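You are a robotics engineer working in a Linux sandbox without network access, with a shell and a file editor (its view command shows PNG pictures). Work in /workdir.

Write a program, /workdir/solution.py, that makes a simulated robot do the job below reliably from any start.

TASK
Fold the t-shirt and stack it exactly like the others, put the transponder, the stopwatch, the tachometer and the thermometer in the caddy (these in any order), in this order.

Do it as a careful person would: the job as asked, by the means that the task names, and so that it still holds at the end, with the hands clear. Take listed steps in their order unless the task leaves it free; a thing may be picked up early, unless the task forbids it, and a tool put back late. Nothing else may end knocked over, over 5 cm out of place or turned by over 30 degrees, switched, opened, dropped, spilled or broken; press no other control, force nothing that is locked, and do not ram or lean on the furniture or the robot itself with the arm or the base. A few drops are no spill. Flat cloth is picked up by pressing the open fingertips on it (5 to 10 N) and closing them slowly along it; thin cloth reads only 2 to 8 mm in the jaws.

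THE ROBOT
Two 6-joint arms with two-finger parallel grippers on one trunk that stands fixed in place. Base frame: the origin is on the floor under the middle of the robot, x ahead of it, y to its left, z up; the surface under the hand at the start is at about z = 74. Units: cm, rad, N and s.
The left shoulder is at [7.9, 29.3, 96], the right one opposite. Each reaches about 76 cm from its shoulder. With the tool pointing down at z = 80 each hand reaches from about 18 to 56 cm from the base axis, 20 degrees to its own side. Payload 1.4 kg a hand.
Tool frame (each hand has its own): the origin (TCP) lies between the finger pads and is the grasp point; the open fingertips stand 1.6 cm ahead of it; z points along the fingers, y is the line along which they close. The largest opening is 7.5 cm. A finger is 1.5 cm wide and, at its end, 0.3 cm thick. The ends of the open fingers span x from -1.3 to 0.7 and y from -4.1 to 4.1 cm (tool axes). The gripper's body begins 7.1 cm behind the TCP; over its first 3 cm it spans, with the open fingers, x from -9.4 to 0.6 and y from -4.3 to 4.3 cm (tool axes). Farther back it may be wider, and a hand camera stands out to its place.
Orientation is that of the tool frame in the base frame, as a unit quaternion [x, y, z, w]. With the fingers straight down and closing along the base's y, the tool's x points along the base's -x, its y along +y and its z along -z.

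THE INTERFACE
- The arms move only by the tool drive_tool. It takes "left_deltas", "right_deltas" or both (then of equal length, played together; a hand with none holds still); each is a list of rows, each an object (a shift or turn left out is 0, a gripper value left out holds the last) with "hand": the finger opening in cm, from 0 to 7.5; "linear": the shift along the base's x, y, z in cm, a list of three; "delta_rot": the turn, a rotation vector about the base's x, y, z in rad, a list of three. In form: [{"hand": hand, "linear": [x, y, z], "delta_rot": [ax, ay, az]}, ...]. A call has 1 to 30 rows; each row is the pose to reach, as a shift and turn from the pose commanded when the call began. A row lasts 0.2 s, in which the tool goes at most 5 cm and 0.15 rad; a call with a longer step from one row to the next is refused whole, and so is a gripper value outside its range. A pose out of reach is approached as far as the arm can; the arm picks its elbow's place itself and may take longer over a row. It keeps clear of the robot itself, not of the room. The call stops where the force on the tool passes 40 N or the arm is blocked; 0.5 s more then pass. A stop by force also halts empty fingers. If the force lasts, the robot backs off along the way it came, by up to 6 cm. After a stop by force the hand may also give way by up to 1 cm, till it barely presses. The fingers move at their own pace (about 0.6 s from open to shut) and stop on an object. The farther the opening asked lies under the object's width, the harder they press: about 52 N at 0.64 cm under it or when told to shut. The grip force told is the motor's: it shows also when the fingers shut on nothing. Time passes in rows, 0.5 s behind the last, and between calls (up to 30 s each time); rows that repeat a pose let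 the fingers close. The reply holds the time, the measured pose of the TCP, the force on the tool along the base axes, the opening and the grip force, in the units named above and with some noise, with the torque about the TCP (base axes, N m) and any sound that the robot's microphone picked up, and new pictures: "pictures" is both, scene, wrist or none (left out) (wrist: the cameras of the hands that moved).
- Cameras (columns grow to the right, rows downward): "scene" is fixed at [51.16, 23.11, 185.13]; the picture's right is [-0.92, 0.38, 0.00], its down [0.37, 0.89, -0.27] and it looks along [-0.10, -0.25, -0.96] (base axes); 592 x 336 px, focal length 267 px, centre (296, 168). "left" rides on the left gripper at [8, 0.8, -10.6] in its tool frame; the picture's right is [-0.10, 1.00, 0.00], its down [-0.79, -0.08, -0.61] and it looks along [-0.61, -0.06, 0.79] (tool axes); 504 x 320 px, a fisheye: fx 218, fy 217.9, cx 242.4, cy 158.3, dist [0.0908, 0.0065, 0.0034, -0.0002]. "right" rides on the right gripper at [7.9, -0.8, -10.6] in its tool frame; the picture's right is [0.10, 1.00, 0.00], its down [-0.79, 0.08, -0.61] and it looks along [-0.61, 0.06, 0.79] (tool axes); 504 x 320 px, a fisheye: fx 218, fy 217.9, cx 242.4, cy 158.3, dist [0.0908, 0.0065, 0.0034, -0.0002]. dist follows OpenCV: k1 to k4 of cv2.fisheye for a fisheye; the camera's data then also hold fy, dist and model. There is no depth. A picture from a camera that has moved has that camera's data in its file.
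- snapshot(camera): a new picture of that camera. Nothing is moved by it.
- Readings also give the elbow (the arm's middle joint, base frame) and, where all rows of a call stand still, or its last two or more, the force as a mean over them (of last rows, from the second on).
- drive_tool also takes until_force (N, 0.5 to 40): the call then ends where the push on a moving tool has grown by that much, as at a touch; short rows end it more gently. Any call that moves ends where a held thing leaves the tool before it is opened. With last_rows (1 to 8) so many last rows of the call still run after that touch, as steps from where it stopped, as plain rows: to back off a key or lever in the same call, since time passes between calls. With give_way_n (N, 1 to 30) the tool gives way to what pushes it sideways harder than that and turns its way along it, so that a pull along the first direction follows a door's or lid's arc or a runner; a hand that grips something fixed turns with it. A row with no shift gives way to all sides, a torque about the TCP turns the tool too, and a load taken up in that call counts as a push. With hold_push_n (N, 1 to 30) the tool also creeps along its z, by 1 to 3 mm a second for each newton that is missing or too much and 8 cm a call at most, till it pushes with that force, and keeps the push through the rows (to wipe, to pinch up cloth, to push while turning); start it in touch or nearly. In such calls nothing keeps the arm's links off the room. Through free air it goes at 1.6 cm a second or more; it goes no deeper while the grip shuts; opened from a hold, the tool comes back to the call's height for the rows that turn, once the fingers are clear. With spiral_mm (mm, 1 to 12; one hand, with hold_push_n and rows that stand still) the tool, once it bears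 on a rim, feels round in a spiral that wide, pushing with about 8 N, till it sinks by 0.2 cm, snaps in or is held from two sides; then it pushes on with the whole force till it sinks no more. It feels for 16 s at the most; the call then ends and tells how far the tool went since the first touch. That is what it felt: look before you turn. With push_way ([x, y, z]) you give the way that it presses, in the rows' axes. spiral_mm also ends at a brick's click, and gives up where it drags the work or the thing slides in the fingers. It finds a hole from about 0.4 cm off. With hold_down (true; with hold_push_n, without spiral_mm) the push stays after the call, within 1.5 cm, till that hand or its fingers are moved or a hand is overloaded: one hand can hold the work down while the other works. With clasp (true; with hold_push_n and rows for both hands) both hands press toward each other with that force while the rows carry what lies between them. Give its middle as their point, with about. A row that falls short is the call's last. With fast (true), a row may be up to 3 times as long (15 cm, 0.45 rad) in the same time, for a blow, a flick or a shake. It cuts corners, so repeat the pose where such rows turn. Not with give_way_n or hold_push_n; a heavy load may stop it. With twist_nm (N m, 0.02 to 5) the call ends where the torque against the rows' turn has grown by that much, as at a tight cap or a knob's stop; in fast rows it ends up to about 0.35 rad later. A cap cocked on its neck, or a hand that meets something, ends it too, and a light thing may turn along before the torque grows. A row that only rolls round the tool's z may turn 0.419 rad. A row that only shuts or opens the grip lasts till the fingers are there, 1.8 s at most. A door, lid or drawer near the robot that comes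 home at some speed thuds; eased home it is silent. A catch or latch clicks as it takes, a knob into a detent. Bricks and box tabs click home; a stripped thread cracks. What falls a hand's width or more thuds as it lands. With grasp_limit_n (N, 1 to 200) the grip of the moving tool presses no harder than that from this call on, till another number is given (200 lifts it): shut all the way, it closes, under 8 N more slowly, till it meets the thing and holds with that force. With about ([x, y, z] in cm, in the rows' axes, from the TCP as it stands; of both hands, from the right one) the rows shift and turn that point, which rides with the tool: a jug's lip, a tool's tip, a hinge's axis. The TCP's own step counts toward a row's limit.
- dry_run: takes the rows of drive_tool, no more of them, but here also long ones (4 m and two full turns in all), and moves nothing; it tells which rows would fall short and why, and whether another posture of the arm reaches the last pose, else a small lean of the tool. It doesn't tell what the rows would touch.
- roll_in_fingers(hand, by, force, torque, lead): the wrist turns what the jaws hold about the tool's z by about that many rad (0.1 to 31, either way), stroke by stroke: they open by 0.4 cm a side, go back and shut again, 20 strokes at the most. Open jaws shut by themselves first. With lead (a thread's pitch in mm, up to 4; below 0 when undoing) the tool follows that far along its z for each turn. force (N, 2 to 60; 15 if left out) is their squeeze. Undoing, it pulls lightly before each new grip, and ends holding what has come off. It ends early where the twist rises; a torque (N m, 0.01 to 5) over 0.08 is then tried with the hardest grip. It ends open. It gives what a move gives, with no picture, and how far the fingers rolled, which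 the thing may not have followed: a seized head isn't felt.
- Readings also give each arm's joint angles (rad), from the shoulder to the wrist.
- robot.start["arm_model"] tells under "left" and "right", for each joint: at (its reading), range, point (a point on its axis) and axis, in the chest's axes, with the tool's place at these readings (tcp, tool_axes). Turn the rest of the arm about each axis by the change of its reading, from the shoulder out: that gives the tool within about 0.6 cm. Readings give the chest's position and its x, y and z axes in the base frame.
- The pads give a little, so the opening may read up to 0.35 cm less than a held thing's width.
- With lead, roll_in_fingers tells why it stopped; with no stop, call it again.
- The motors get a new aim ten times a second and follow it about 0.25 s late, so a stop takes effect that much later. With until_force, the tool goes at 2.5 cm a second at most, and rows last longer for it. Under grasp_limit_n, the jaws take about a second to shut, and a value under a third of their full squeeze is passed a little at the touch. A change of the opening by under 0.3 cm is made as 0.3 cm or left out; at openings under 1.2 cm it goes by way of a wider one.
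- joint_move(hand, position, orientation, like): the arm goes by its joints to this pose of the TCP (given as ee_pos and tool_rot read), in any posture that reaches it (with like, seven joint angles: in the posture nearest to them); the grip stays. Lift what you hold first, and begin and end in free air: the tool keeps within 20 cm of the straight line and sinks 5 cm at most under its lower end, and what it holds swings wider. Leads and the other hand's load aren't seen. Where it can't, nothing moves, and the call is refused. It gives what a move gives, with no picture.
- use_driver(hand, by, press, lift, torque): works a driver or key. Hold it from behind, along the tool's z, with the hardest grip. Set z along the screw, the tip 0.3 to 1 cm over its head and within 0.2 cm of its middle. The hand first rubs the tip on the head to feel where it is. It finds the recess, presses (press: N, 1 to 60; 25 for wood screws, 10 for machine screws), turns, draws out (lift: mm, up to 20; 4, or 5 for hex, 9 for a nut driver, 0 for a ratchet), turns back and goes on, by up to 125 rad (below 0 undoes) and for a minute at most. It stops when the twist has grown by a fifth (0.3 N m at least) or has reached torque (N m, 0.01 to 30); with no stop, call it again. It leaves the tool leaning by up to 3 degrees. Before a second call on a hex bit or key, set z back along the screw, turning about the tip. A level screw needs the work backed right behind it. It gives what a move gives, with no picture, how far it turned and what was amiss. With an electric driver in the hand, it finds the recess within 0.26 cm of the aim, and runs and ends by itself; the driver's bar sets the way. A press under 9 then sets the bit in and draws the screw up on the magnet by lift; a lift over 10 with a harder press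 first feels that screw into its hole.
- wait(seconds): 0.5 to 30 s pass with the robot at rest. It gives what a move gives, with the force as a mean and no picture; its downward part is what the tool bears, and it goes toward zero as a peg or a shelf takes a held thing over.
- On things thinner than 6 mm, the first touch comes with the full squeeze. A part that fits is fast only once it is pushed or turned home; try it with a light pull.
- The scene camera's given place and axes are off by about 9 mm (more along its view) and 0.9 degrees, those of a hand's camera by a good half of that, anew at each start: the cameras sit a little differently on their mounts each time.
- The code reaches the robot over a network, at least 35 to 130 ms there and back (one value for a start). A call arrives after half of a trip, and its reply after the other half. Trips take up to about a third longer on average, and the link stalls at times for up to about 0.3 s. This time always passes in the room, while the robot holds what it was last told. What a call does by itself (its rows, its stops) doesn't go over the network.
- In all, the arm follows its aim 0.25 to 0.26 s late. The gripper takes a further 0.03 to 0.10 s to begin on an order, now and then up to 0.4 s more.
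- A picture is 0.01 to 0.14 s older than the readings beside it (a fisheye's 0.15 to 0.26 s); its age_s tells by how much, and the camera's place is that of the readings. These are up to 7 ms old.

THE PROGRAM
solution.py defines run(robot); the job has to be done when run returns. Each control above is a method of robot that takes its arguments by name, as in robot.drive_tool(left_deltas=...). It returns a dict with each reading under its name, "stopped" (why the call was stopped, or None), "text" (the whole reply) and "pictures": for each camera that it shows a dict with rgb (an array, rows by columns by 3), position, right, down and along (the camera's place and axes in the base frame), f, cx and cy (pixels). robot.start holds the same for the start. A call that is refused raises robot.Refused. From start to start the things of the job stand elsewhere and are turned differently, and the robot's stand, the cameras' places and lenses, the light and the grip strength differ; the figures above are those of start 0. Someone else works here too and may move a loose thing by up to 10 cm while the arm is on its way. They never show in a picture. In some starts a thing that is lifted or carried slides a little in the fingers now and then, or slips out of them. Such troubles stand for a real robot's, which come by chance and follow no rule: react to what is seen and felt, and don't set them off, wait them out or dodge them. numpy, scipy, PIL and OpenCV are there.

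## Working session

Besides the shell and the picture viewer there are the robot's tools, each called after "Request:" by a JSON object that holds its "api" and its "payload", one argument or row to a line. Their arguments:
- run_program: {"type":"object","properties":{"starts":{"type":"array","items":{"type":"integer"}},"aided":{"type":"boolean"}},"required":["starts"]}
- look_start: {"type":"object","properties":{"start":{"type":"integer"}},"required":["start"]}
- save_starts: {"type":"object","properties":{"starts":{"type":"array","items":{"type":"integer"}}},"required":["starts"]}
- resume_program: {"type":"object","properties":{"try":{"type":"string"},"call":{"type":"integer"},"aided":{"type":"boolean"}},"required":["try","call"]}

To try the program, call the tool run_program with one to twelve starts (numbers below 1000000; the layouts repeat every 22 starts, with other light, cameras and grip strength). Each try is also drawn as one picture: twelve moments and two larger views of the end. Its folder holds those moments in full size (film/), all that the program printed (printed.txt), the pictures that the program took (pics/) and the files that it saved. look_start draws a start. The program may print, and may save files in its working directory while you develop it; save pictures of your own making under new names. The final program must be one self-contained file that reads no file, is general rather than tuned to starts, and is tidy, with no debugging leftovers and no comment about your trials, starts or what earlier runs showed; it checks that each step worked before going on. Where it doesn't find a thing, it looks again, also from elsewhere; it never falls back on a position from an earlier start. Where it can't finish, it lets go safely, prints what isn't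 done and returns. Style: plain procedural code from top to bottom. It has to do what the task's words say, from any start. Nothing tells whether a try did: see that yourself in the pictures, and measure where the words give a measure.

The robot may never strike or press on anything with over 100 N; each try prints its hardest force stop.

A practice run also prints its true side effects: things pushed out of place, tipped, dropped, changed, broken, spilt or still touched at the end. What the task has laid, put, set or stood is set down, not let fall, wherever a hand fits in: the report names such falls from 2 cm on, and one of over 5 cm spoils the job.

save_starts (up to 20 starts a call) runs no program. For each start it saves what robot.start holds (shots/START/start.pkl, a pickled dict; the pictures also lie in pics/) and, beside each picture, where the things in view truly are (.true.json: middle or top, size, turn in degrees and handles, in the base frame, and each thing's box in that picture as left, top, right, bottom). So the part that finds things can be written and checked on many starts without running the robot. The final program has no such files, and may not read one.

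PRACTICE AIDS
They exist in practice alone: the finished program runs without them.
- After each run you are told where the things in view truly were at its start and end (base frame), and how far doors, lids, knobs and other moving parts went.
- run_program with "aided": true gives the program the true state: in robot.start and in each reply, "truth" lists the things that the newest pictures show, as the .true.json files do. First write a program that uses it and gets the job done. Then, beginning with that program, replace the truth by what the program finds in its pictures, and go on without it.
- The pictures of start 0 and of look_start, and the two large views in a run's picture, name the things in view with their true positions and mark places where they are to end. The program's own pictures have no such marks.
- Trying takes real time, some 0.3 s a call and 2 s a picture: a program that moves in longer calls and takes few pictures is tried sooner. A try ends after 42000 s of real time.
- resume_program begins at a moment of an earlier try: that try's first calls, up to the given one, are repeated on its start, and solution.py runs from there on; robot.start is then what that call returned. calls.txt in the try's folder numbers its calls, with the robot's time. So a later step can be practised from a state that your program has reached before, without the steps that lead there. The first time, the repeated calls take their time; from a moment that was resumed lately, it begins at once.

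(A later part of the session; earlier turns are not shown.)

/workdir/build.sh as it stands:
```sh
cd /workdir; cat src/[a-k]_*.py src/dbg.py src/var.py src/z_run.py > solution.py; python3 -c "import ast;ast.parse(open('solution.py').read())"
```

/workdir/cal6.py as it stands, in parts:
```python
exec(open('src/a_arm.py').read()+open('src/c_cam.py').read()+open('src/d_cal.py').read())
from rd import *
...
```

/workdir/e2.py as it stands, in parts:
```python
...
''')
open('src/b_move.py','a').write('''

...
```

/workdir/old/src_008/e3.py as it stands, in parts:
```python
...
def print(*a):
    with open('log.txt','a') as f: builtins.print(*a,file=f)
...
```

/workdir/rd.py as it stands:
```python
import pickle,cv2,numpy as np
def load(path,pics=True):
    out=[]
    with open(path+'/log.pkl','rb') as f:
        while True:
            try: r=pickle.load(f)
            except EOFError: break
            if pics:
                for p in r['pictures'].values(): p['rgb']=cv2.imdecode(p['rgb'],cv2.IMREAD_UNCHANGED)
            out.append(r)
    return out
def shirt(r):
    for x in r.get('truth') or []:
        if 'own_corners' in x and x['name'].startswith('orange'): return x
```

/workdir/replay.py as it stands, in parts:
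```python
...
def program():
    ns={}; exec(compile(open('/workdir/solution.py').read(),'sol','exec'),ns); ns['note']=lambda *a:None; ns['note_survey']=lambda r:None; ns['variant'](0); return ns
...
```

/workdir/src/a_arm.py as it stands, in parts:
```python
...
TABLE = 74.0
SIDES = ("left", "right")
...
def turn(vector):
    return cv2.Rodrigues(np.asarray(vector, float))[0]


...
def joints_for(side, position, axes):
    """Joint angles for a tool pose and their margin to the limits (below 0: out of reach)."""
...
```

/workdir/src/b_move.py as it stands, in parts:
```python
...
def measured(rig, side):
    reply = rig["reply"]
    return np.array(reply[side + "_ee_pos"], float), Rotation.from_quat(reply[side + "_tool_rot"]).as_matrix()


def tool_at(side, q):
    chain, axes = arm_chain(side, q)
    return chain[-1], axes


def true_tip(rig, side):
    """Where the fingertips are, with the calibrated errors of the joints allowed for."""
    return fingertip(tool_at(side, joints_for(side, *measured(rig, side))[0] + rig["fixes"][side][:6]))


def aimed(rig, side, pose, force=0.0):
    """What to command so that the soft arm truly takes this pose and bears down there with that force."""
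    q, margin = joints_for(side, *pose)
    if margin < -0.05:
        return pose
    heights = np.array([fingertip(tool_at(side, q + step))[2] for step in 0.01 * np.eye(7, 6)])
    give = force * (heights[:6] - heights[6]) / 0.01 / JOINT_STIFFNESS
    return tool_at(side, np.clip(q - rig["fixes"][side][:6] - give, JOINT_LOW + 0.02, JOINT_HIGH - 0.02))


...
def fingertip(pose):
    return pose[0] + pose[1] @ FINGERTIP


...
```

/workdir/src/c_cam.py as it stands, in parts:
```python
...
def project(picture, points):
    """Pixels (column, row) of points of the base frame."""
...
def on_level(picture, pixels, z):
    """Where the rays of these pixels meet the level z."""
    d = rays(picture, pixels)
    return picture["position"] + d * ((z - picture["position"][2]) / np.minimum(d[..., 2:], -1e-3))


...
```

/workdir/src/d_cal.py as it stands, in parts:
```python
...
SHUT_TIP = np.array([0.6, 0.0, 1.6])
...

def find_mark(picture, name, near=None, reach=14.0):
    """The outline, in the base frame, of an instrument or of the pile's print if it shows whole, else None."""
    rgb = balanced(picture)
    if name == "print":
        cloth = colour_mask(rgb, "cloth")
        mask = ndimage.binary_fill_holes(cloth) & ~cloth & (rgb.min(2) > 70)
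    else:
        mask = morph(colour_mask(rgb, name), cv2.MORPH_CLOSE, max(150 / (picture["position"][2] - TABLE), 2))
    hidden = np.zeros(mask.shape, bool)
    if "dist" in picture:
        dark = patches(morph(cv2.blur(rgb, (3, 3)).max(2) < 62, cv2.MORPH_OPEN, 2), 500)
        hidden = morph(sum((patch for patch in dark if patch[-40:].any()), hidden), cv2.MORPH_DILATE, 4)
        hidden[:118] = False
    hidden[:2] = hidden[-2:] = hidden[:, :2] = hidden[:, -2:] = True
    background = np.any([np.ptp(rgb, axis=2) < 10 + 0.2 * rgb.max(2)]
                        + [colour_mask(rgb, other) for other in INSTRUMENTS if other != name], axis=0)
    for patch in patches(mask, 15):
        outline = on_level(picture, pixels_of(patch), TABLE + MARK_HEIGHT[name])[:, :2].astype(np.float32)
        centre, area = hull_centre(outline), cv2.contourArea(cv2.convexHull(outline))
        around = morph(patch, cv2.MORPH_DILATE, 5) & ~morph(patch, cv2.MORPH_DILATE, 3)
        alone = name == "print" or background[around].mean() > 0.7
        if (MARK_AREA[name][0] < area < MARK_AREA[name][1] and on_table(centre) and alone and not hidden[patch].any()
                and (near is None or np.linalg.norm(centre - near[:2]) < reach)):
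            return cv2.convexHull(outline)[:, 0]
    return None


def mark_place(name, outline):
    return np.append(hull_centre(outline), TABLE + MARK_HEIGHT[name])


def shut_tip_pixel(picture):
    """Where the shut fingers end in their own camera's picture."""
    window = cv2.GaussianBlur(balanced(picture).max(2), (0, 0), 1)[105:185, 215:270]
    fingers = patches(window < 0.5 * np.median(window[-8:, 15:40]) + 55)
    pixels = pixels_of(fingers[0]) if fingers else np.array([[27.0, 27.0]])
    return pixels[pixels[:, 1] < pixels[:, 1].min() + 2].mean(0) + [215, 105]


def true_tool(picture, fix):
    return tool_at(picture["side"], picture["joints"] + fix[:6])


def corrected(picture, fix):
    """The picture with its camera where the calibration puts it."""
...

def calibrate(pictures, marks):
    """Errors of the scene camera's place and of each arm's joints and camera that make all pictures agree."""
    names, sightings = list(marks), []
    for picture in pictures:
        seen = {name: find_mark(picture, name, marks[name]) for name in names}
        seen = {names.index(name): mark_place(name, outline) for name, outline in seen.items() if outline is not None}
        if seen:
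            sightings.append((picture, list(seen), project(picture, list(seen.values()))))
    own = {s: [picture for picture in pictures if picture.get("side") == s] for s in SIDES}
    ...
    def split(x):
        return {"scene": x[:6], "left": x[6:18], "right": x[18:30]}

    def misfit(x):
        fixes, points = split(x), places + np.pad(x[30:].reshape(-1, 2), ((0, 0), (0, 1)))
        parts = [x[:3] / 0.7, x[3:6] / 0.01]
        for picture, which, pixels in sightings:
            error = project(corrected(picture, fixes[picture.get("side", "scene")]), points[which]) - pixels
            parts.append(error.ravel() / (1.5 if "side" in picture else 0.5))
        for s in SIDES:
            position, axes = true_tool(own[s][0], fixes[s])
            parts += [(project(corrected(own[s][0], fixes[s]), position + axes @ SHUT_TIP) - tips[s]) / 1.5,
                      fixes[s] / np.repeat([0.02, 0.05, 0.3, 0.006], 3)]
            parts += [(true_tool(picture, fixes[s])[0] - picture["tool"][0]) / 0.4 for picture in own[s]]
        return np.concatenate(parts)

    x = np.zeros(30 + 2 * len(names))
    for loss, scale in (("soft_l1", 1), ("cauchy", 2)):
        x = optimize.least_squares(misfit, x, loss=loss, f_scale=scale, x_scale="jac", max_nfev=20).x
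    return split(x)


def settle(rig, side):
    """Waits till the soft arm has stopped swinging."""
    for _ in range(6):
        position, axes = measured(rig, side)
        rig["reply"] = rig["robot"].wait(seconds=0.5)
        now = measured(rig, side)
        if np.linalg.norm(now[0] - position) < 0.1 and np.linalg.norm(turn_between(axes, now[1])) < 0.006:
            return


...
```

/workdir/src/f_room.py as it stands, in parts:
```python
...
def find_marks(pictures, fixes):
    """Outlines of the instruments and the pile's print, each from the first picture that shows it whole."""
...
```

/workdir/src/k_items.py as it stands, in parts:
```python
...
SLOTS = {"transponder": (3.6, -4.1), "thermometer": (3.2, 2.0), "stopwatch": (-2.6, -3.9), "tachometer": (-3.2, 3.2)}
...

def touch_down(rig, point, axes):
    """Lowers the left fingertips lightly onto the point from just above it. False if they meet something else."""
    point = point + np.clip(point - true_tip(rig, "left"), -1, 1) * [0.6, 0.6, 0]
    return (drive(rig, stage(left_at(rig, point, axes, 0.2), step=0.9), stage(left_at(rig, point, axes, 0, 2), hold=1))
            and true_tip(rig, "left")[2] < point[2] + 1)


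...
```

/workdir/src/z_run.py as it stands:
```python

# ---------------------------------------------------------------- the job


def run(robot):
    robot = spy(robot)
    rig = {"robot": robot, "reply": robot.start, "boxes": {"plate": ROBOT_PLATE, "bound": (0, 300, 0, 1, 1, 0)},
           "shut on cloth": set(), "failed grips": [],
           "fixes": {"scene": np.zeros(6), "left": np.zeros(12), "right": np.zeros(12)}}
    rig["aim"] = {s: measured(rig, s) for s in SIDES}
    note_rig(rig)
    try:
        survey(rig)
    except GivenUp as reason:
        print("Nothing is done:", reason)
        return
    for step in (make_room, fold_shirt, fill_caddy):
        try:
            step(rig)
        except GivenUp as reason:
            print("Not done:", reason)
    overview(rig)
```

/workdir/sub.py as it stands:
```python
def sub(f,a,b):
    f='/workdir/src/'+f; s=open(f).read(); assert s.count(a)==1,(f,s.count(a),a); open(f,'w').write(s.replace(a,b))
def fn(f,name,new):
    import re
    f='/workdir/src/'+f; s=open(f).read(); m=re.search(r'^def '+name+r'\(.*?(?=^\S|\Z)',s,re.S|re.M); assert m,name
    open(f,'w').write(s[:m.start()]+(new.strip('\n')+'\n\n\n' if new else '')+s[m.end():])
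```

```bash
cd /workdir && export OMP_NUM_THREADS=1 && cat > n11.py <<'E'
# collects what the calibration sees, and later checks (close looks, touches)
from replay import *
import glob,os
ns=program(); globals().update({k:v for k,v in ns.items() if not k.startswith('__')})
for d in sorted(glob.glob('runs/'+sys.argv[1])):
    f='v/cal_'+d[5:]+'.pkl'
    if os.path.exists(f): continue
    L=load(d); pics=[]
    def raw(r):
        (c,p),=r['pictures'].items()
        if c=='scene': return p
        q=[x for x in L[:r['n']] if x.get('t') is not None and 'left_ee_pos' in x][-1]; tool=measured(dict(reply=q),c); return dict(p,side=c,tool=tool,joints=joints_for(c,*tool)[0])
    pics=[raw(r) for r in L if r['who']=='survey' and r['pictures']]; pics.insert(1,L[0]['pictures']['scene'])
    Z={"scene": np.zeros(6), "left": np.zeros(12), "right": np.zeros(12)}
    marks={n:mark_place(n,o) for n,o in find_marks(pics,Z).items()}; bare=lambda p:{k:v for k,v in p.items() if k!='rgb'}
    out=[dict(bare(p),seen={n:find_mark(p,n,marks[n]) for n in marks},tip='side' in p and shut_tip_pixel(p)) for p in pics]
    close=[]
    for r in L:
        if r['who'].endswith('take_instrument') and r['pictures']:
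            p=raw(r); T={t['name']:t for t in r.get('truth') or [] if t['name'] in SLOTS}
            if not T: continue
            n=min(T,key=lambda n:np.linalg.norm(T[n]['centre']-(p['tool'][0]+9*p['tool'][1][:,2]))); o=find_mark(p,n)
            if o is not None: close.append((bare(p),project(p,mark_place(n,o)),n,T[n]['centre']))
    touch=[(s,joints_for(s,*measured(dict(reply=r),s))[0],r['who'].split('/')[-1]) for r in L for s in SIDES if s+'_deltas' in r['args'] and (r['who'].endswith('take_instrument/touch_down') or r['who'].endswith('pinch') and r[s+'_finger_gap']<1)]
    pickle.dump(dict(pics=out,marks=marks,close=close,touch=touch,truth={t['name']:t['centre'] for t in (L[0].get('truth') or [])[::-1] if 'centre' in t}),open(f,'wb'))
E
(python n11.py '018_*' & python n11.py '017_*'; wait); (python n11.py '016_*1*' & python n11.py '016_*[^1]'; wait);  cat > n12.py <<'E'
from replay import *
import glob,os
ns=program(); globals().update({k:v for k,v in ns.items() if not k.startswith('__')})
ns['find_mark']=lambda p,n,near:p['seen'][n]; ns['shut_tip_pixel']=lambda p:p['tip']
np.set_printoptions(precision=2,suppress=True,linewidth=220)
src=open('src/d_cal.py').read(); src=src[src.index('def calibrate'):src.index('def settle')]
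for a in sys.argv[2:]:
    a,b=a.split('=>'); assert a in src; src=src.replace(a,b)
exec(src,ns); R=[]
for f in sorted(glob.glob('v/cal_'+sys.argv[1]+'.pkl')):
    D=pickle.load(open(f,'rb')); F=ns['calibrate'](D['pics'],D['marks'])
    sc=corrected(D['pics'][0],F['scene']); es=np.mean([on_level(sc,project(D['pics'][0],mark_place(n,o)),TABLE+.9)[:2]-D['truth'][n][:2] for n,o in D['pics'][0]['seen'].items() if o is not None and n in D['truth']],0)
    e=np.array([on_level(corrected(p,F['left']),px,TABLE+.9)[:2]-c[:2] for p,px,n,c in D['close']] or [[np.nan]*2])
    z={(s,w):np.array([fingertip(tool_at(s,q+F[s][:6]))[2]-74 for t,q,x in D['touch'] if (t,x)==(s,w)] or [np.nan]) for s,w in (('left','touch_down'),('left','pinch'),('right','pinch'))}
    R.append([*es,*np.median(e,0),*e.std(0),*[np.median(v) for v in z.values()],*[np.mean(np.abs(v-np.median(v))) for v in z.values()]])
    if os.environ.get('V'): print(f[6:-4],(F['left'][:6]*100).round().astype(int),F['left'][[6,10]],(F['right'][:6]*100).round().astype(int),np.array(R[-1]).round(1))
print(sys.argv[2:],'\n mean',np.nanmean(R,0),'\n std ',np.nanstd(R,0))
E
time V=1 python n12.py '01[78]*'
```

```text
017_start0 [-1  0  0  0  2  0] [ 0.12 -0.01] [-2  0  0  0  4  2] [-0.1  0.3  0.2  0.2  0.   0.   0.2  0.5  0.7  0.1  0.2  0.2]
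017_start1 [0 0 0 0 0 1] [ 0. -0.] [ 0  2 -2  3  0  4] [-0.3 -0.1  0.  -0.1  0.4  0.1  0.2  0.5 -0.1  0.1  0.1  0.3]
017_start10 [0 1 0 2 0 5] [-0.14  0.01] [-2  1 -1  1  4  0] [-0.1  0.3 -0.3  0.5  0.1  0.1  0.1  0.2  0.2  0.1  0.4  0.2]
017_start11 [ 1  0  0  0 -1  0] [-0.19 -0.01] [-1  0  0  0  0  2] [0.4 0.2 0.2 0.4 0.4 0.2 0.1 0.4 0.5 0.1 0.2 0.2]
017_start2 [-2  0  0  0  4  0] [ 0.2 -0. ] [ 2  1 -1  1 -3 -2] [ 0.  -0.3  0.9 -0.7  0.   0.   0.5  0.3  0.3  0.   0.1  0.1]
017_start3 [ 3  0  0  0 -7 -1] [0.61 0.  ] [ 0  3 -3  4 -1  0] [-0.  -0.1 -0.1 -0.2  0.1  0.2  0.1  0.3  0.   0.   0.1  0. ]
017_start4 [ 1  0  0  1 -4 -1] [-0.63 -0.  ] [ 2  1 -1  1 -4  4] [ 0.5 -1.3  0.8 -0.9  0.4  0.   0.6  0.3  0.   0.4  0.2  0.1]
017_start5 [ 1  1 -1  0 -4  2] [ 0.04 -0.01] [ 0 -2  2 -3  0 -1] [-0.1 -0.4 -0.  -0.1  0.2  0.2  0.   0.1  0.4  0.6  0.1  0.3]
017_start6 [ 0  2 -2  0 -1  0] [ 2.22 -0.13] [-2 -1  1 -1  2  4] [-0.1  0.7 -0.3  0.4  0.1  0.3  0.  -0.2  0.5  0.1  0.7  0.2]
017_start7 [ 1  0  0  1  0 -5] [0.18 0.  ] [-1  2 -2  3  2 -3] [ 0.3 -0.3  0.3  0.4  0.4  0.2  0.2  0.4  0.3  0.   0.3  0.2]
017_start8 [ 0  0  0 -2 -1  4] [ 1.3  -0.06] [-1  2 -2  3  3 -1] [-0.4  0.1  0.  -0.4  0.6  0.4  0.5  0.3  0.3  0.2  0.3  0.2]
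017_start9 [ 2  0  0  1 -5 -3] [ 0.25 -0.  ] [-1  0  0  0  2 -1] [-0.1  0.   0.8  0.3  0.   0.   0.4  0.3  0.9  0.   0.1  0.8]
018_start10 [0 1 0 2 0 5] [-0.12  0.01] [-2  1 -1  1  4  0] [-0.1  0.3 -0.3  0.6  0.5  0.2  0.2  0.1  0.3  0.2  0.3  0.2]
018_start11 [ 1  0  0  0 -1 -1] [-0.2  -0.01] [-1  0  0  0  0  2] [0.4 0.2 0.2 0.4 0.4 0.1 0.2 0.3 0.7 0.1 0.1 0.2]
018_start12 [ 0  0  0 -1 -1  1] [ 0.15 -0.  ] [ 0  3 -3  4 -1  3] [-0.  -0.2  0.2  0.1  0.3  0.1  0.1  0.3 -0.   0.1  0.1  0.2]
018_start13 [ 0  0  0 -1  1  0] [-0.45 -0.01] [ 1  3 -3  4 -2  0] [ -3.2 -19.9  -0.1  -0.    0.2   0.2   0.1   0.2  -0.    0.1   0.    0.2]
018_start14 [ 1  0  0  0 -1 -3] [ 0.39 -0.  ] [-1 -1  1 -1  1  0] [-0.1  0.3 -0.   0.1  0.2  0.2  0.1  0.2  0.6  0.1  0.   0.1]
018_start15 [-1 -1  1 -2  1  4] [ 0.65 -0.03] [-1  0  0  1  2  0] [ 0.5 -0.3  0.3 -0.1  0.1  0.1  0.2  0.4  0.4  0.   0.1  0.5]
018_start16 [ 0  0  0  0  0 -1] [ 0.26 -0.01] [ 0  3 -3  3  0 -1] [ 0.2 -0.6  0.2 -0.1  0.2  0.1  0.3  0.3  0.3  0.3  0.1  0.3]
018_start17 [ 0  0  0  2  0 -1] [-0.09  0.01] [ 0  0  0  0  1 -2] [0.2 0.3 0.2 0.5 0.3 0.4 0.2 0.3 0.5 0.1 0.2 0.1]
018_start18 [-1  1 -1  1  2  1] [ 0.22 -0.  ] [ 1  0  0  0 -3  6] [ 0.5 -0.1  0.5  0.6  0.3  0.2  0.2  0.3  0.4  0.1  0.1  0.1]
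018_start19 [ 1  0  0  0 -3  7] [-0. -0.] [ 3  1 -1  1 -6 -1] [ 0.2 -0.   0.2  0.4  0.2  0.3  0.2  0.5 -0.   0.1  0.1  0.1]
018_start20 [ 1  1  0 -1 -2 -1] [ 0.36 -0.05] [ 1 -1  1 -1 -1  0] [-0.4  0.3 -0.3  0.1  0.3  0.1  0.3 -0.1  0.5  0.2  0.5  0.1]
018_start21 [ 0  0  0 -1  1 -3] [ 1.42 -0.08] [ 0 -3  3 -4 -3  6] [-0.3  1.1 -1.2  0.9  0.6  0.6 -0.1  0.   0.2  0.3  0.6  0.2]
[] 
 mean [-0.08 -0.81  0.1   0.14  0.27  0.19  0.22  0.26  0.34  0.14  0.2   0.21] 
 std  [0.71 4.   0.43 0.41 0.18 0.14 0.15 0.17 0.26 0.13 0.17 0.15]
real	0m32.596s
user	0m32.487s
sys	0m0.078s
```

```bash
cd /workdir && export OMP_NUM_THREADS=1 && python - <<'E'
from sub import *
sub('d_cal.py','''    def misfit(x):
''','''    def misfit(x, tolerance):
''')
sub('d_cal.py','''            parts.append(error.ravel() / (1.5 if "side" in picture else 0.5))
''','''            parts.append(tolerance * np.arcsinh(error.ravel() / (1.5 if "side" in picture else 0.5) / tolerance))
''')
sub('d_cal.py','''    for loss, scale in (("soft_l1", 1), ("cauchy", 2)):
        x = optimize.least_squares(misfit, x, loss=loss, f_scale=scale, x_scale="jac", max_nfev=20).x
''','''    for tolerance in (5, 1):
        x = optimize.least_squares(misfit, x, args=(tolerance,), x_scale="jac", max_nfev=20).x
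''')
sub('d_cal.py','[0.02, 0.05, 0.3, 0.006]','[0.05, 0.07, 0.3, 0.006]')
E
sed -i 's/es=np.mean(/es=np.median(/' n12.py; sh build.sh; V=1 python n12.py '01[78]*' | grep -E "start(6|8|15|20|21|4|2|9) |mean|std"; (python n12.py '01[78]*' '/ 0.4 for=>/ 0.8 for' &  python n12.py '01[78]*' '0.3, 0.006]=>0.3, 0.003]'; wait)
```

```text
017_start2 [-2 -1  1 -1  5  0] [ 0.2 -0. ] [ 2  2 -2  2 -3 -1] [ 0.  -0.3  0.9 -0.8  0.   0.   0.5  0.4  0.1  0.   0.   0.1]
017_start4 [ 2  1 -1  1 -4  0] [-0.51 -0.  ] [ 2  1 -1  1 -5  5] [ 0.4 -1.3  0.8 -0.9  0.4  0.1  0.5  0.3 -0.   0.3  0.2  0.1]
017_start6 [ 0 -2  1 -2  1  0] [ 0.12 -0.01] [-2 -1  1 -1  2  3] [-0.6  0.6 -0.4  0.2  0.4  0.2  0.7  0.6  0.6  0.   0.6  0.2]
017_start8 [ 0 -1  0 -2  0  4] [ 0.32 -0.  ] [-1  3 -3  4  2 -1] [-0.5 -0.  -0.1 -0.5  0.6  0.5  0.7  0.4  0.1  0.2  0.4  0.2]
017_start9 [ 3  1 -2  2 -6 -3] [ 0.24 -0.  ] [-1  0  0  0  2 -1] [-0.2 -0.4  0.4  0.2  0.   0.   0.1  0.2  0.9  0.   0.1  0.8]
018_start15 [-1 -3  2 -4  1  4] [ 0.29 -0.01] [-1  0 -1  1  2  0] [ 0.7 -0.3  0.7 -0.1  0.1  0.1  0.5  0.8  0.4  0.   0.1  0.5]
018_start20 [ 1 -1  1 -2 -2 -2] [-0.11 -0.01] [ 1 -2  1 -2 -1  0] [-0.7  0.4 -0.4  0.1  0.2  0.1  0.6  0.   0.7  0.2  0.4  0.1]
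018_start21 [-1 -1  1 -2  3 -3] [ 0.15 -0.01] [ 0 -4  4 -5 -3  6] [-0.5  1.1 -1.1  1.   0.5  0.5  0.3  0.2  0.6  0.3  0.7  0.2]
 mean [-0.02 -0.01  0.08  0.12  0.26  0.19  0.27  0.32  0.29  0.14  0.2   0.22] 
 std  [0.35 0.47 0.41 0.42 0.16 0.14 0.21 0.17 0.38 0.13 0.17 0.15]
['0.3, 0.006]=>0.3, 0.003]'] 
 mean [-0.02 -0.    0.08  0.12  0.26  0.19  0.28  0.33  0.28  0.14  0.21  0.22] 
 std  [0.36 0.48 0.43 0.42 0.17 0.15 0.21 0.18 0.4  0.12 0.17 0.15]
['/ 0.4 for=>/ 0.8 for'] 
 mean [ 0.12 -0.04  0.27  0.08  0.24  0.17  0.35  0.39  0.34  0.13  0.21  0.22] 
 std  [0.4  0.52 0.48 0.45 0.14 0.09 0.28 0.24 0.42 0.12 0.16 0.15]
```

```bash
cd /workdir && export OMP_NUM_THREADS=1 && cat > n13.py <<'E'
exec(open('n12.py').read())
for p in D['pics']:
    if p.get('side')=='right': continue
    c=corrected(p,F[p.get('side','scene')])
    print(p.get('side'),p['position'].round(),p.get('joints'),*[f"{n[:3]}{(project(p,mark_place(n,o))-project(c,D['truth'][n])).round()}" for n,o in p['seen'].items() if o is not None and n in D['truth']])
for p,px,n,c in D['close']: print('  close',p['position'].round(),p['joints'],n[:3],(px-project(corrected(p,F['left']),c)).round(),(px-project(p,c)).round())
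print([(np.round(q[1],1),round(fingertip(tool_at(s,q+F[s][:6]))[2]-74,1),round(fingertip(tool_at(s,q))[2]-74,1),w[0]) for s,q,w in D['touch'] if s=='left'])
E
sed -i 's/precision=2,suppress=True/legacy="1.25",precision=2,suppress=True/' n12.py; python n13.py 018_start21 | tail -n +4; python n13.py 017_start6 | tail -n +4
```

```text
None [ 42.  25. 187.] None tra[0. 3.] sto[0. 4.] tac[0. 3.] the[-1.  3.]
None [ 42.  25. 187.] None tra[0. 3.] sto[0. 4.] the[-1.  3.]
left [ 30.  26. 111.] [-0.13  0.38  1.29  1.47  0.   -0.13] tra[  6. -11.] sto[ 7. -9.] tac[  7. -10.]
left [45. 26. 96.] [-0.08  1.15  0.52  1.43 -0.   -0.09] sto[ 9. -3.] tac[12. -4.]
left [41. 18. 98.] [-0.13  0.83  1.08  1.25 -0.   -0.73] tra[ 8. -0.] sto[5. 1.] tac[7. 2.]
left [ 29.  26. 109.] [-0.04  0.3   1.48  1.36  0.   -0.29] tra[  6. -11.] sto[ 6. -9.] tac[  6. -10.]
  close [49. 23. 88.] [-0.14  0.9   1.18  0.49  0.11 -0.16] the [ 6. -7.] [  1. -16.]
  close [49. 29. 88.] [-0.07  0.85  1.26  0.44 -0.09  0.14] the [ 1. -9.] [ -6. -16.]
  close [50. 27. 88.] [-0.08  0.9   1.18  0.49  0.03 -0.04] the [ 4. -8.] [ -2. -16.]
  close [54. 36. 85.] [ 0.04  0.93  1.18  0.52 -0.51  0.7 ] the [ 2. -8.] [ -6. -12.]
  close [55. 34. 88.] [-0.06  0.89  1.16  0.6  -0.39  0.86] the [-2. -9.] [-10. -11.]
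  close [46. 35. 96.] [-0.18  0.68  1.41  1.06 -0.01  1.15] tra [-2. -9.] [-10.  -7.]
  close [52. 30. 85.] [-0.07  0.87  1.32  0.31 -0.32  0.4 ] the [  3. -10.] [ -5. -16.]
  close [47. 27. 88.] [ 0.06  0.71  1.48  0.66  0.51 -0.96] sto [ 3. -4.] [  3. -15.]
  close [49. 42. 95.] [ 0.01  0.76  1.29  1.11 -0.03  1.39] tac [-3. -5.] [-10.  -2.]
  close [48. 22. 85.] [-0.19  0.79  1.46  0.18  0.03 -0.02] the [  4. -11.] [ -2. -20.]
  close [45. 40. 94.] [0.17 0.92 0.96 0.99 0.12 0.13] sto [ 1. -6.] [ -7. -12.]
  close [51. 29. 86.] [-0.09  0.83  1.37  0.25 -0.27  0.33] the [  3. -11.] [ -4. -18.]
  close [46. 40. 94.] [0.17 0.98 0.87 1.01 0.11 0.19] sto [ 0. -5.] [ -8. -11.]
  close [50. 23. 88.] [-0.26  0.87  1.26  0.38  0.15  0.21] the [  5. -10.] [ -3. -17.]
  close [52. 26. 88.] [-0.18  0.9   1.16  0.47 -0.08  0.35] the [  4. -10.] [ -4. -17.]
  close [55. 31. 85.] [-0.05  0.96  1.14  0.43 -0.42  0.52] the [ 3. -9.] [ -5. -14.]
  close [50. 21. 86.] [-0.2   0.87  1.31  0.25  0.04 -0.03] the [  6. -11.] [  0. -20.]
[(1.2, 0.1, -0.6, 't'), (1.2, 0.2, -0.4, 't'), (1.1, -0.3, -0.9, 't'), (1.3, -0.1, -0.6, 't'), (1.3, 0.6, 0.1, 't'), (1.1, 3.4, 2.9, 'p'), (1.0, 0.5, 0.3, 'p'), (1.1, 0.6, 0.1, 'p'), (0.5, 0.2, 0.1, 'p'), (1.1, -0.3, -0.9, 'p'), (0.3, 0.2, 0.0, 'p'), (0.4, 0.1, -0.0, 'p'), (0.9, 0.6, 0.1, 't'), (1.3, 0.1, -0.5, 't'), (1.1, 0.9, 0.4, 't'), (0.9, 1.0, 0.5, 't'), (1.2, 0.4, -0.2, 't'), (0.9, 0.6, 0.1, 't'), (1.2, 0.3, -0.3, 't'), (1.2, 0.6, 0.1, 't'), (1.2, 0.2, -0.5, 't'), (1.1, 0.6, -0.1, 't'), (1.2, 0.3, -0.2, 't'), (1.2, 0.1, -0.6, 't')]
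None [ 59.   9. 185.] None tra[ 3. -1.] sto[ 3. -1.] tac[ 3. -1.] the[3. 0.]
None [ 59.   9. 185.] None tra[ 3. -2.] sto[ 3. -1.] tac[ 3. -1.] the[3. 0.]
left [ 28.  27. 111.] [-0.1   0.28  1.42  1.45  0.   -0.11] tra[  3. -15.] sto[  4. -14.] tac[  2. -19.] the[  4. -14.]
left [43. 27. 97.] [-0.08  1.05  0.72  1.4   0.   -0.08] sto[6. 0.] tac[ 4. -4.] the[7. 2.]
left [39. 19. 98.] [-0.11  0.71  1.27  1.17 -0.   -0.7 ] tra[ 8. -4.] sto[ 5. -5.]
left [ 26.  28. 109.] [-0.    0.2   1.61  1.33 -0.   -0.26] tra[  3. -14.]
  close [45. 23. 96.] [-0.    0.95  0.92  1.25  0.   -0.69] the [3. 2.] [ 6. -5.]
  close [35. 28. 96.] [ 0.03  0.6   1.55  0.99  0.01 -0.28] tra [ 1. -6.] [  1. -13.]
[(1.1, 0.8, 0.4, 't'), (0.8, 0.7, 0.5, 't'), (1.3, 1.2, 0.7, 'p'), (0.9, 0.7, 0.4, 'p'), (1.2, 2.4, 1.9, 'p'), (1.3, 0.3, -0.3, 'p'), (1.1, 0.5, 0.2, 'p'), (1.1, -0.3, -0.9, 'p')]
```

```bash
cd /workdir && export OMP_NUM_THREADS=1 && cat > n14.py <<'E'
from replay import *
import glob,os
ns=program(); globals().update({k:v for k,v in ns.items() if not k.startswith('__')})
np.set_printoptions(legacy="1.25",precision=2,suppress=True,linewidth=220)
for f in sorted(glob.glob('v/cal_'+sys.argv[1]+'.pkl')):
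    D=pickle.load(open(f,'rb')); P=[p for p in D['pics'] if p.get('side')=='left']; tip=np.median([p['tip'] for p in P],0)
    O=[(p,project(p,mark_place(n,o)),D['truth'][n],i) for i,p in enumerate(P) for n,o in p['seen'].items() if o is not None and n in D['truth']]+[(p,px,c,9) for p,px,n,c in D['close']]
    def res(x):
        a,A=true_tool(P[0],x)
        return np.concatenate([np.arcsinh((px-project(corrected(p,x),c))/3)*2 for p,px,c,i in O]+[(project(corrected(P[0],x),a+A@SHUT_TIP)-tip)/1.5,x/np.repeat([.07,.07,.3,.006],3)])
    x=optimize.least_squares(res,np.zeros(12),x_scale='jac').x
    r=np.array([px-project(corrected(p,x),c) for p,px,c,i in O]); I=np.array([o[3] for o in O])
    print(f[6:-4],(x[:6]*100).round().astype(int),x[[6,10]],'rows',np.array([r[I==i,1].mean() for i in (0,1,2,3,9) if (I==i).any()]).round(),'sd',r.std(0).round(1),'tcp',*[(true_tool(p,x)[0]-p['tool'][0]).round(1) for p in P[:2]+[O[-1][0]]])
E
python n14.py '01[78]*'
```

```text
017_start0 [-1  0  0 -1  2  0] [ 0.11 -0.01] rows [-1.  2. -0. -1.  1.] sd [0.7 0.8] tcp [ 0.2 -0.1 -0. ] [ 0.2 -0.3  0. ] [ 0.2 -0.1 -0. ]
017_start1 [-2  2 -2  2  2  6] [-0.14 -0.01] rows [-0. -1. -1.  0.] sd [1.1 1.5] tcp [ 0.1  0.1 -0. ] [-0.1 -0.1 -0.3] [-0.1 -0.2 -0.4]
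017_start10 [-1  0 -1  3  0  4] [-0.17  0.01] rows [ 2. -1. -1.  1. -1.] sd [0.6 1.3] tcp [-0.4 -0.4  0.2] [-0.4 -0.5  0.2] [-0.4 -0.4  0.2]
017_start11 [ 0  0  0  0 -1 -1] [-0.07 -0.01] rows [-0. -0. -1. -0.  0.] sd [1.1 1.6] tcp [-0.  -0.1 -0.2] [-0.1 -0.1 -0.2] [-0.1 -0.1 -0.2]
017_start2 [-2  2 -3  1  6  1] [ 0.27 -0.  ] rows [-1. -1.  0. -0.  2.] sd [1.1 0.8] tcp [0.4 0.3 0. ] [ 0.2 -0.  -0.3] [ 0.2 -0.3 -0.5]
017_start3 [ 4  0  0  0 -7 -1] [0.56 0.  ] rows [ 0. -0. -0. -0.  1.] sd [0.7 0.7] tcp [-0.  -0.2 -0. ] [-0.1  0.4 -0. ] [0.1 0.2 0.2]
017_start4 [ 1  2 -4  6  0 -1] [-0.68 -0.01] rows [-0.  0. -1.  2. -1.] sd [1.6 1.3] tcp [-0.5  0.3  0.5] [-0.8  0.5 -0. ] [-0.4  0.4  0.1]
017_start5 [ 1  2 -3  1 -2  0] [-0.06 -0.01] rows [-1.  0.  1. -0. -1.] sd [0.8 1.3] tcp [ 0.4 -0.   0.1] [ 0.1  0.1 -0.1] [ 0.4  0.1 -0.1]
017_start6 [-1  4 -5 -1  1  2] [ 0.52 -0.01] rows [-8.  2. -0. -7.  2.] sd [2.1 5.1] tcp [ 1.5 -0.3 -0. ] [ 1.  -0.4 -0.6] [ 1.5 -0.2 -0.3]
017_start7 [ 0  3 -5  5  1 -6] [ 0.22 -0.  ] rows [-1. -1.  1.  0.  0.] sd [1.8 1. ] tcp [ 0.  -0.2  0.5] [-0.2 -0.2 -0. ] [-0.3 -0.3 -0.3]
017_start8 [-1  2 -6  2  1  8] [ 0.18 -0.01] rows [-3. -4.  4. -4.  1.] sd [1.8 4.1] tcp [0.7 0.1 0.5] [0.3 0.  0.2] [ 0.7 -0.   0.4]
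017_start9 [ 2  3 -5  5 -4 -3] [ 0.25 -0.  ] rows [-0. -1.  0. -0.  3.] sd [1. 1.] tcp [ 0.2 -0.2  0.3] [-0.1 -0.  -0.1] [-0.1  0.2 -0.5]
018_start10 [-2  2 -1  2  1  3] [-0.09  0.01] rows [ 2. -2. -0.  1. -0.] sd [1.5 2. ] tcp [-0.  -0.4 -0.2] [-0.2 -0.8 -0.4] [-0.3 -0.9 -0.5]
018_start11 [ 0  0  0  0  0 -1] [-0.13 -0.01] rows [-0. -0. -1. -0.  0.] sd [0.9 1.7] tcp [-0.1 -0.1 -0.1] [-0.1 -0.1 -0.1] [-0.1 -0.2 -0.1]
018_start12 [ 0 -1  1 -2 -2  1] [ 0.14 -0.01] rows [-0. -0. -0. -1.  0.] sd [0.9 1. ] tcp [ 0.2 -0.1 -0.1] [ 0.2 -0.1  0. ] [ 0.2 -0.   0. ]
018_start13 [-1  0  0 -1  1  0] [-0.55 -0.01] rows [ 0. -1. -0.  0. -0.] sd [0.9 1.1] tcp [ 0.1 -0.2 -0.2] [ 0.1 -0.3 -0.2] [ 0.2 -0.2 -0.2]
018_start14 [ 0 -1  3 -3 -1 -4] [ 0.48 -0.  ] rows [-0.  0. -1. -1.  1.] sd [0.7 1.2] tcp [ 0.1 -0.3 -0.4] [ 0.2 -0.3 -0.3] [-0.  -0.3 -0.3]
018_start15 [-1 -2  3 -3  1  4] [ 0.5  -0.01] rows [-2.  1. -0. -2.  1.] sd [0.6 1.7] tcp [ 0.2  0.2 -0.3] [ 0.2  0.1 -0.1] [ 0.3  0.1 -0. ]
018_start16 [ 0  0  0  0  1 -3] [ 0.43 -0.01] rows [-1.  1. -0. -1.  0.] sd [1.  1.3] tcp [0.  0.  0.1] [ 0.1 -0.   0.1] [-0.   0.1  0.2]
018_start17 [ 0  1 -1  3  0 -2] [0.07 0.01] rows [ 2. -1. -1.  1.  0.] sd [1.5 2.1] tcp [-0.4 -0.1 -0. ] [-0.6 -0.1 -0.2] [-0.6 -0.2 -0.3]
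018_start18 [-2  2 -3  3  2 -1] [ 0.6 -0. ] rows [-1. -1. -1. -1.  1.] sd [1.5 1.2] tcp [ 0.1 -0.2  0.1] [-0.2 -0.5 -0.2] [-0.  -0.4 -0.2]
018_start19 [ 0  0 -1  2 -3  7] [0.05 0.  ] rows [-0.  0. -0.  0.  0.] sd [1.1 1.4] tcp [-0.1 -0.1  0.1] [-0.1 -0.1  0.1] [-0.4 -0.2 -0. ]
018_start20 [ 1 -1  2 -5 -2 -1] [-0.08 -0.01] rows [-2.  1.  0. -3.  0.] sd [1.1 1.7] tcp [ 0.6 -0.2 -0.4] [ 0.7 -0.  -0.3] [ 0.6  0.2 -0.1]
018_start21 [ 0 -2  1 -4  1 -4] [ 0.11 -0.02] rows [-6.  2.  2. -6.  0.] sd [1.8 3. ] tcp [ 0.5 -0.2  0.2] [ 0.8 -0.3  0.5] [ 0.5 -0.3  1.1]
```

```bash
cd /workdir && export OMP_NUM_THREADS=1 && cat > n15.py <<'E'
from replay import *
import glob,os
ns=program(); globals().update({k:v for k,v in ns.items() if not k.startswith('__')})
np.set_printoptions(legacy="1.25",precision=2,suppress=True,linewidth=220)
def m0(p,x): return tool_at(p['side'],p['joints']+x[:6])
def m1(p,x): a,A=m0(p,x); return a,A@turn(x[12:15]*.07)
def m2(p,x): a,A=m0(p,x); return a+x[12:15],A
def m3(p,x): return tool_at(p['side'],p['joints']+x[:6]+np.r_[0,(p['joints'][1:4]-[.7,1.2,1.2])*x[12:15]*.05,0,0])
def m4(p,x): a,A=m0(p,x); return p['tool'][0]+x[12:15]*.3,A
def m5(p,x): return m0(p,x)
for f in sorted(glob.glob('v/cal_'+sys.argv[1]+'.pkl')):
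    D=pickle.load(open(f,'rb')); P=[p for p in D['pics'] if p.get('side')=='left']; tip=np.median([p['tip'] for p in P],0)
    O=[(p,project(p,mark_place(n,o)),D['truth'][n],i) for i,p in enumerate(P) for n,o in p['seen'].items() if o is not None and n in D['truth']]+[(p,px,c,9) for p,px,n,c in D['close']]
    out=[]
    for m in (m0,m1,m2,m3,m4,m5):
        ns['true_tool']=m
        cor=lambda p,x:dict(corrected(p,x),**(dict(f=p['f']*(1+.03*x[12]),fy=p['fy']*(1+.03*x[12])) if m is m5 else {}))
        def res(x):
            a,A=m(P[0],x)
            return np.concatenate([np.arcsinh((px-project(cor(p,x),c))/3)*2 for p,px,c,i in O]+[(project(cor(P[0],x),a+A@SHUT_TIP)-tip)/1.5,x/np.repeat([.07,.07,.3,.006,1],3)])
        r=optimize.least_squares(res,np.zeros(15),x_scale='jac',max_nfev=15); out.append(f"{r.cost:4.0f}{r.x[12:].round(1) if m is not m0 else ''}")
    print(f[6:-4],*out)
E
python n15.py '017*[0-9]' > v/a.txt & python n15.py '018*' > v/b.txt; wait; cat v/a.txt v/b.txt
```

```text
017_start0    4    1[-0.1 -0.4 -0. ]    2[-0.5 -0.   0.8]    1[ 0.6  0.1 -0.1]    3[-0.5 -0.2  0.6]    4[-0.1  0.   0. ]
017_start1   10    7[-0.4 -0.3  0.7]    7[ 0.8 -0.5  1. ]    6[-0.1  0.1 -0.7]   16[-0.2 -1.1 -0.9]   10[0.2 0.  0. ]
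017_start10    6    2[0.1 0.4 0.1]    2[ 0.8  0.  -0.6]    1[-0.4 -0.   0.5]    2[ 0.2 -1.   0.2]    6[0.5 0.  0. ]
017_start11   13   11[ 0.  -0.3  0.1]   11[0.6 0.1 0.8]   10[-0.  -0.  -0.4]   15[-0.1 -0.3 -0.6]   13[-0.  0.  0.]
017_start2    6    3[-0.2 -0.4  0.4]    4[ 0.2 -0.3  1.2]    3[ 0.6  0.4 -0.3]    6[-0.7 -0.5 -0.4]    5[-0.5  0.   0. ]
017_start3    6    5[ 0.2 -0.   0.1]    6[ 0.3 -0.1  0.2]    6[0.2 0.2 0.3]   15[ 0.1  1.7 -0. ]    6[-0.2  0.   0. ]
017_start4   12    9[ 0.5 -0.1  0. ]   10[0.7 1.1 0.5]   12[-0.1 -0.  -0.3]   14[-0.7  1.9 -0.5]   10[1. 0. 0.]
017_start5   11    8[ 0.2 -0.3 -0. ]    9[ 0.1 -0.   1. ]    9[ 0.1 -0.2 -0.2]   13[-0.1  0.4 -0. ]   10[0.3 0.  0. ]
017_start6   53   17[ 0.2 -1.7 -0.2]   16[-3.7  0.1  1.1]   15[ 1.1 -0.5 -0.9]   21[-2.  -0.2 -0.6]   48[-2.1  0.   0. ]
017_start7   15   14[-0.1 -0.1 -0.4]   10[1.  0.4 1.3]   14[-0.1 -0.  -0.5]   22[-0.4 -0.2 -0.5]   14[-0.2  0.   0. ]
017_start8   44   28[ 0.2 -1.  -0.7]   17[-1.9 -0.4  1.4]   19[ 0.7 -0.4 -0.8]   24[-1.6 -0.   1.6]   43[0.7 0.  0. ]
017_start9    6    5[-0.1 -0.2 -0.7]    5[0.3 1.  0.9]    5[ 0.1  0.2 -0.5]    9[-0.8  0.7  0.2]    6[-0.4  0.   0. ]
018_start10   21   17[ 0.6  0.2 -0.6]    8[1.3 0.6 0. ]   12[-0.4  0.3 -0.2]   21[ 0.7 -1.5 -1.5]   21[-0.  0.  0.]
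018_start11   12   10[ 0.1 -0.3 -0. ]   10[0.6 0.3 0.8]    8[-0.1 -0.  -0.5]   14[-0.2 -0.3 -0.3]   12[0.1 0.  0. ]
018_start12    9    6[-0.2 -0.3 -0. ]    7[-0.1 -0.2  1. ]    6[ 0.3  0.1 -0.3]    7[ 0.1 -0.3  0.5]    9[0. 0. 0.]
018_start13   11    8[-0.3 -0.3  0.2]   10[ 0.1 -0.4  0.4]    9[ 0.1  0.2 -0.2]   11[ 0.4 -0.7 -0.3]   11[0.2 0.  0. ]
018_start14    9    7[ 0.2 -0.2 -0.7]    9[ 0.  -0.2  0.5]    8[ 0.5  0.3 -0.1]    9[-0.1 -0.4 -0.5]    9[-0.1  0.   0. ]
018_start15   14    8[-0.2 -0.6  0.5]    7[-1.2 -0.1  0.6]    5[ 0.5 -0.  -0.4]    7[-1.  -0.   0.4]   12[-1.  0.  0.]
018_start16   12   10[ 0.1 -0.2 -0.2]   10[-0.1  0.5  1. ]    9[ 0.5  0.3 -0.2]   10[-0.4 -0.   0.7]   10[-0.7  0.   0. ]
018_start17   22   19[ 0.3  0.4 -0.5]   10[1.4 0.2 0.3]   18[-0.6 -0.1 -0.1]   25[-0.5 -0.2 -1.1]   22[-0.3  0.   0. ]
018_start18   15   11[-0.5 -0.2  0.2]   13[ 0.4 -0.4  1. ]   13[-0.1 -0.1 -0.5]   17[-0.4 -1.3 -0.9]   10[-1.5  0.   0. ]
018_start19    8    6[-0.5  0.2  0.5]    6[ 0.8 -0.5  0.8]    8[ 0.1  0.2 -0.1]   12[-0.3 -0.5  0. ]    8[-0.5  0.   0. ]
018_start20   21   10[ 0.1 -0.7 -0.2]   12[-1.  -0.2  1.2]   12[ 0.5 -0.1 -0.2]   12[0.  0.5 0.2]   20[0.4 0.  0. ]
018_start21   58   36[ 0.5 -0.9 -1. ]   13[-1.8 -0.4  2. ]   20[1.4 0.1 0. ]   24[-1.6 -0.1  2.2]   56[0.7 0.  0. ]
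```

```bash
cd /workdir && export OMP_NUM_THREADS=1 && python - <<'E'
from sub import *
sub('d_cal.py','''def true_tool(picture, fix):
    return tool_at(picture["side"], picture["joints"] + fix[:6])


''','')
s=open('src/d_cal.py').read()
s=s.replace('true_tool(picture, fix)','true_tool(picture["side"], picture["joints"], fix)').replace('true_tool(own[s][0], fixes[s])','true_tool(s, own[s][0]["joints"], fixes[s])').replace('true_tool(picture, fixes[s])','true_tool(s, picture["joints"], fixes[s])')
s=s.replace('x[6:18], "right": x[18:30]','x[6:21], "right": x[21:36]').replace('x[30:]','x[36:]').replace('zeros(30 +','zeros(36 +').replace('[0.05, 0.07, 0.3, 0.006]','[0.03, 0.05, 0.3, 0.006, 2]')
open('src/d_cal.py','w').write(s)
fn('b_move.py','true_tip','''
def true_tool(side, q, fix):
    """The tool's pose at these readings, with the calibrated errors of the joints and of the arm's place allowed for."""
    position, axes = tool_at(side, q + fix[:6])
    return position + fix[12:], axes


def true_tip(rig, side):
    return fingertip(true_tool(side, joints_for(side, *measured(rig, side))[0], rig["fixes"][side]))
''')
sub('b_move.py','''    q, margin = joints_for(side, *pose)
    if margin < -0.05:''','''    q, margin = joints_for(side, pose[0] - rig["fixes"][side][12:], pose[1])
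    if margin < -0.05:''')
sub('z_run.py','"left": np.zeros(12), "right": np.zeros(12)','"left": np.zeros(15), "right": np.zeros(15)')
E
sed -i 's/np.zeros(12)/np.zeros(15)/g' replay.py n11.py; sed -i 's/tool_at(s,q+F\[s\]\[:6\])/true_tool(s,q,F[s])/; s/F\[.left.\]\[\[6,10\]\]/F["left"][12:].round(1)/' n12.py n13.py; sh build.sh; V=1 python n12.py '01[78]*' | grep -E "start(6|8|15|20|21|4|2|9) |mean|std" & python n12.py '01[78]*' '/ 0.4 for=>/ 0.7 for'; wait
```

```text
['/ 0.4 for=>/ 0.7 for'] 
 mean [ 0.01 -0.03  0.16  0.14  0.25  0.17  0.34  0.42  0.44  0.13  0.21  0.2 ] 
 std  [0.31 0.45 0.42 0.39 0.15 0.11 0.32 0.22 0.21 0.12 0.14 0.14]
017_start2 [-1  0  1 -2  5  0] [-0.2 -0.4  0.4] [ 2  0 -1  3 -3 -2] [-0.1 -0.2  0.7 -0.5  0.   0.   0.4  0.3  0.4  0.   0.1  0.2]
017_start4 [ 0  0  0  2 -4 -1] [ 0.4  0.6 -0.1] [ 1  0 -1  1 -5  3] [ 0.4 -1.3  0.8 -1.   0.4  0.   0.5  0.3  0.1  0.3  0.2  0.1]
017_start6 [  0   2  -4 -11   1   1] [-3.7  0.   0.2] [-2 -1 -1 -2  2  4] [0.6 0.4 0.4 0.5 0.2 0.1 0.4 0.6 0.5 0.  0.5 0.2]
017_start8 [-1  0  0 -9  0  4] [-2.1  0.3  0.3] [-1  2 -1  3  2  0] [ 0.  -0.1  0.5  0.   0.4  0.2  1.   0.7  0.3  0.2  0.4  0.2]
017_start9 [ 1  1  1  1 -6 -5] [0.2 0.9 0.5] [ 0  0  0  0  2 -1] [-0.3 -0.6  0.2 -0.2  0.   0.   0.1  0.4  1.   0.   0.2  0.8]
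018_start15 [ 0  0  0 -4  2  4] [-1.2 -0.4  0.1] [-1  0  0  1  2  0] [ 0.5 -0.2  0.3 -0.   0.2  0.1  0.2  0.6  0.5  0.   0.1  0.5]
018_start20 [ 0  2 -1 -6 -2 -2] [-1.7  0.5  0.4] [ 0 -1  0 -1 -1  0] [-0.5  0.3 -0.2  0.2  0.2  0.2  0.3  0.1  0.6  0.1  0.3  0.1]
018_start21 [  0   0   0 -10   2  -3] [-2.6 -0.   0.3] [-1 -2  1 -6 -2  5] [-0.   0.8  1.2  0.3  0.5  0.4  1.1  0.6  0.4  0.2  0.5  0.2]
 mean [ 0.05 -0.05  0.19  0.14  0.25  0.16  0.28  0.35  0.39  0.13  0.2   0.2 ] 
 std  [0.3  0.45 0.35 0.38 0.14 0.09 0.26 0.15 0.21 0.12 0.14 0.14]
```

```bash
cd /workdir && export OMP_NUM_THREADS=1 && (V=1 python n12.py '01[678]*' '[0.03, 0.05,=>[0.012, 0.05,' | grep -E "7_start(6|8|4) |8_start21|mean|std" > v/a.txt & V=1 python n12.py '01[678]*' '[0.03, 0.05,=>[0.005, 0.05,' | grep -E "7_start(6|8|4) |8_start21|mean|std" > v/b.txt; wait); cat v/a.txt v/b.txt; (V=1 python n12.py '01[678]*' | grep -E "7_start(6|8|4) |8_start21|mean|std" > v/a.txt & V=1 python n12.py '01[678]*' '[0.03, 0.05,=>[0.012, 0.05,' '/ 0.4 for=>/ 0.6 for' | grep -E "7_start(6|8|4) |8_start21|mean|std" > v/b.txt; wait); cat v/a.txt v/b.txt
```

```text
017_start4 [ 0  0  0  1 -4 -1] [ 0.4  0.6 -0.1] [ 0  0  0  1 -4  3] [ 0.5 -1.3  0.8 -1.1  0.4  0.   0.5  0.3  0.1  0.3  0.2  0.1]
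017_start6 [  0   1  -1 -14   1   1] [-3.5  0.   0.5] [-1  0  0 -2  2  5] [0.6 0.4 0.3 0.5 0.3 0.1 0.5 0.7 0.5 0.  0.5 0.2]
017_start8 [ 0  0  0 -9  0  4] [-2.2  0.1  0.4] [0 0 0 3 2 0] [ 0.  -0.1  0.4  0.1  0.4  0.2  1.   0.7  0.5  0.2  0.4  0.2]
018_start21 [  0   0   0 -10   2  -3] [-2.6  0.   0.4] [ 0 -1  0 -5 -3  6] [-0.   0.8  1.1  0.3  0.5  0.4  1.1  0.6  0.   0.2  0.5  0.2]
 mean [ 0.1  -0.03  0.18  0.24  0.29  0.19  0.35  0.37  0.44  0.19  0.19  0.2 ] 
 std  [0.36 0.43 0.32 0.44 0.16 0.12 0.41 0.15 0.2  0.21 0.13 0.15]
017_start4 [ 0  0  0  1 -4 -1] [ 0.4  0.7 -0.1] [ 0  0  0  1 -4  3] [ 0.5 -1.3  0.8 -1.1  0.4  0.1  0.5  0.3  0.1  0.3  0.2  0.1]
017_start6 [  0   0   0 -14   1   1] [-3.5  0.   0.5] [ 0  0  0 -2  2  6] [0.6 0.4 0.4 0.5 0.3 0.1 0.6 0.7 0.4 0.  0.5 0.2]
017_start8 [ 0  0  0 -9  1  5] [-2.2  0.   0.4] [0 0 0 3 2 0] [ 0.  -0.   0.4  0.1  0.4  0.2  1.   0.7  0.6  0.2  0.4  0.2]
018_start21 [  0   0   0 -11   2  -3] [-2.6  0.1  0.4] [ 0  0  0 -5 -3  6] [-0.   0.8  1.1  0.3  0.5  0.4  1.1  0.6 -0.   0.2  0.5  0.2]
 mean [ 0.11 -0.04  0.2   0.24  0.29  0.19  0.36  0.37  0.44  0.19  0.19  0.2 ] 
 std  [0.36 0.42 0.32 0.44 0.16 0.12 0.42 0.16 0.21 0.21 0.14 0.15]
017_start4 [ 0  0  0  2 -4 -1] [ 0.4  0.6 -0.1] [ 1  0 -1  1 -5  3] [ 0.4 -1.3  0.8 -1.   0.4  0.   0.5  0.3  0.1  0.3  0.2  0.1]
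017_start6 [  0   2  -4 -11   1   1] [-3.7  0.   0.2] [-2 -1 -1 -2  2  4] [0.6 0.4 0.4 0.5 0.2 0.1 0.4 0.6 0.5 0.  0.5 0.2]
017_start8 [-1  0  0 -9  0  4] [-2.1  0.3  0.3] [-1  2 -1  3  2  0] [ 0.  -0.1  0.5  0.   0.4  0.2  1.   0.7  0.3  0.2  0.4  0.2]
018_start21 [  0   0   0 -10   2  -3] [-2.6 -0.   0.3] [-1 -2  1 -6 -2  5] [-0.   0.8  1.2  0.3  0.5  0.4  1.1  0.6  0.4  0.2  0.5  0.2]
 mean [ 0.08 -0.02  0.17  0.25  0.28  0.18  0.32  0.35  0.39  0.19  0.2   0.2 ] 
 std  [0.34 0.44 0.33 0.44 0.15 0.11 0.39 0.15 0.21 0.21 0.14 0.14]
017_start4 [ 0  0  0  2 -4 -1] [ 0.4  0.6 -0.1] [ 0  0  0  1 -5  3] [ 0.4 -1.3  0.8 -1.1  0.4  0.1  0.6  0.3  0.2  0.3  0.2  0.1]
017_start6 [  0   1  -1 -14   1   1] [-3.6  0.1  0.6] [-1  0  0 -2  2  5] [0.6 0.4 0.3 0.5 0.3 0.1 0.6 0.7 0.6 0.  0.5 0.2]
017_start8 [ 0  0  0 -9  0  4] [-2.1  0.1  0.5] [0 0 0 3 2 1] [ 0.1 -0.1  0.5  0.1  0.4  0.2  1.1  0.8  0.5  0.2  0.4  0.2]
018_start21 [  0   0   0 -10   2  -3] [-2.6  0.3  0.5] [ 0 -1  0 -6 -2  5] [0.  0.8 1.4 0.3 0.5 0.5 1.2 0.7 0.1 0.2 0.5 0.1]
 mean [ 0.08 -0.01  0.17  0.25  0.29  0.19  0.39  0.41  0.47  0.19  0.19  0.19] 
 std  [0.37 0.43 0.36 0.45 0.16 0.13 0.43 0.2  0.2  0.21 0.13 0.15]
```

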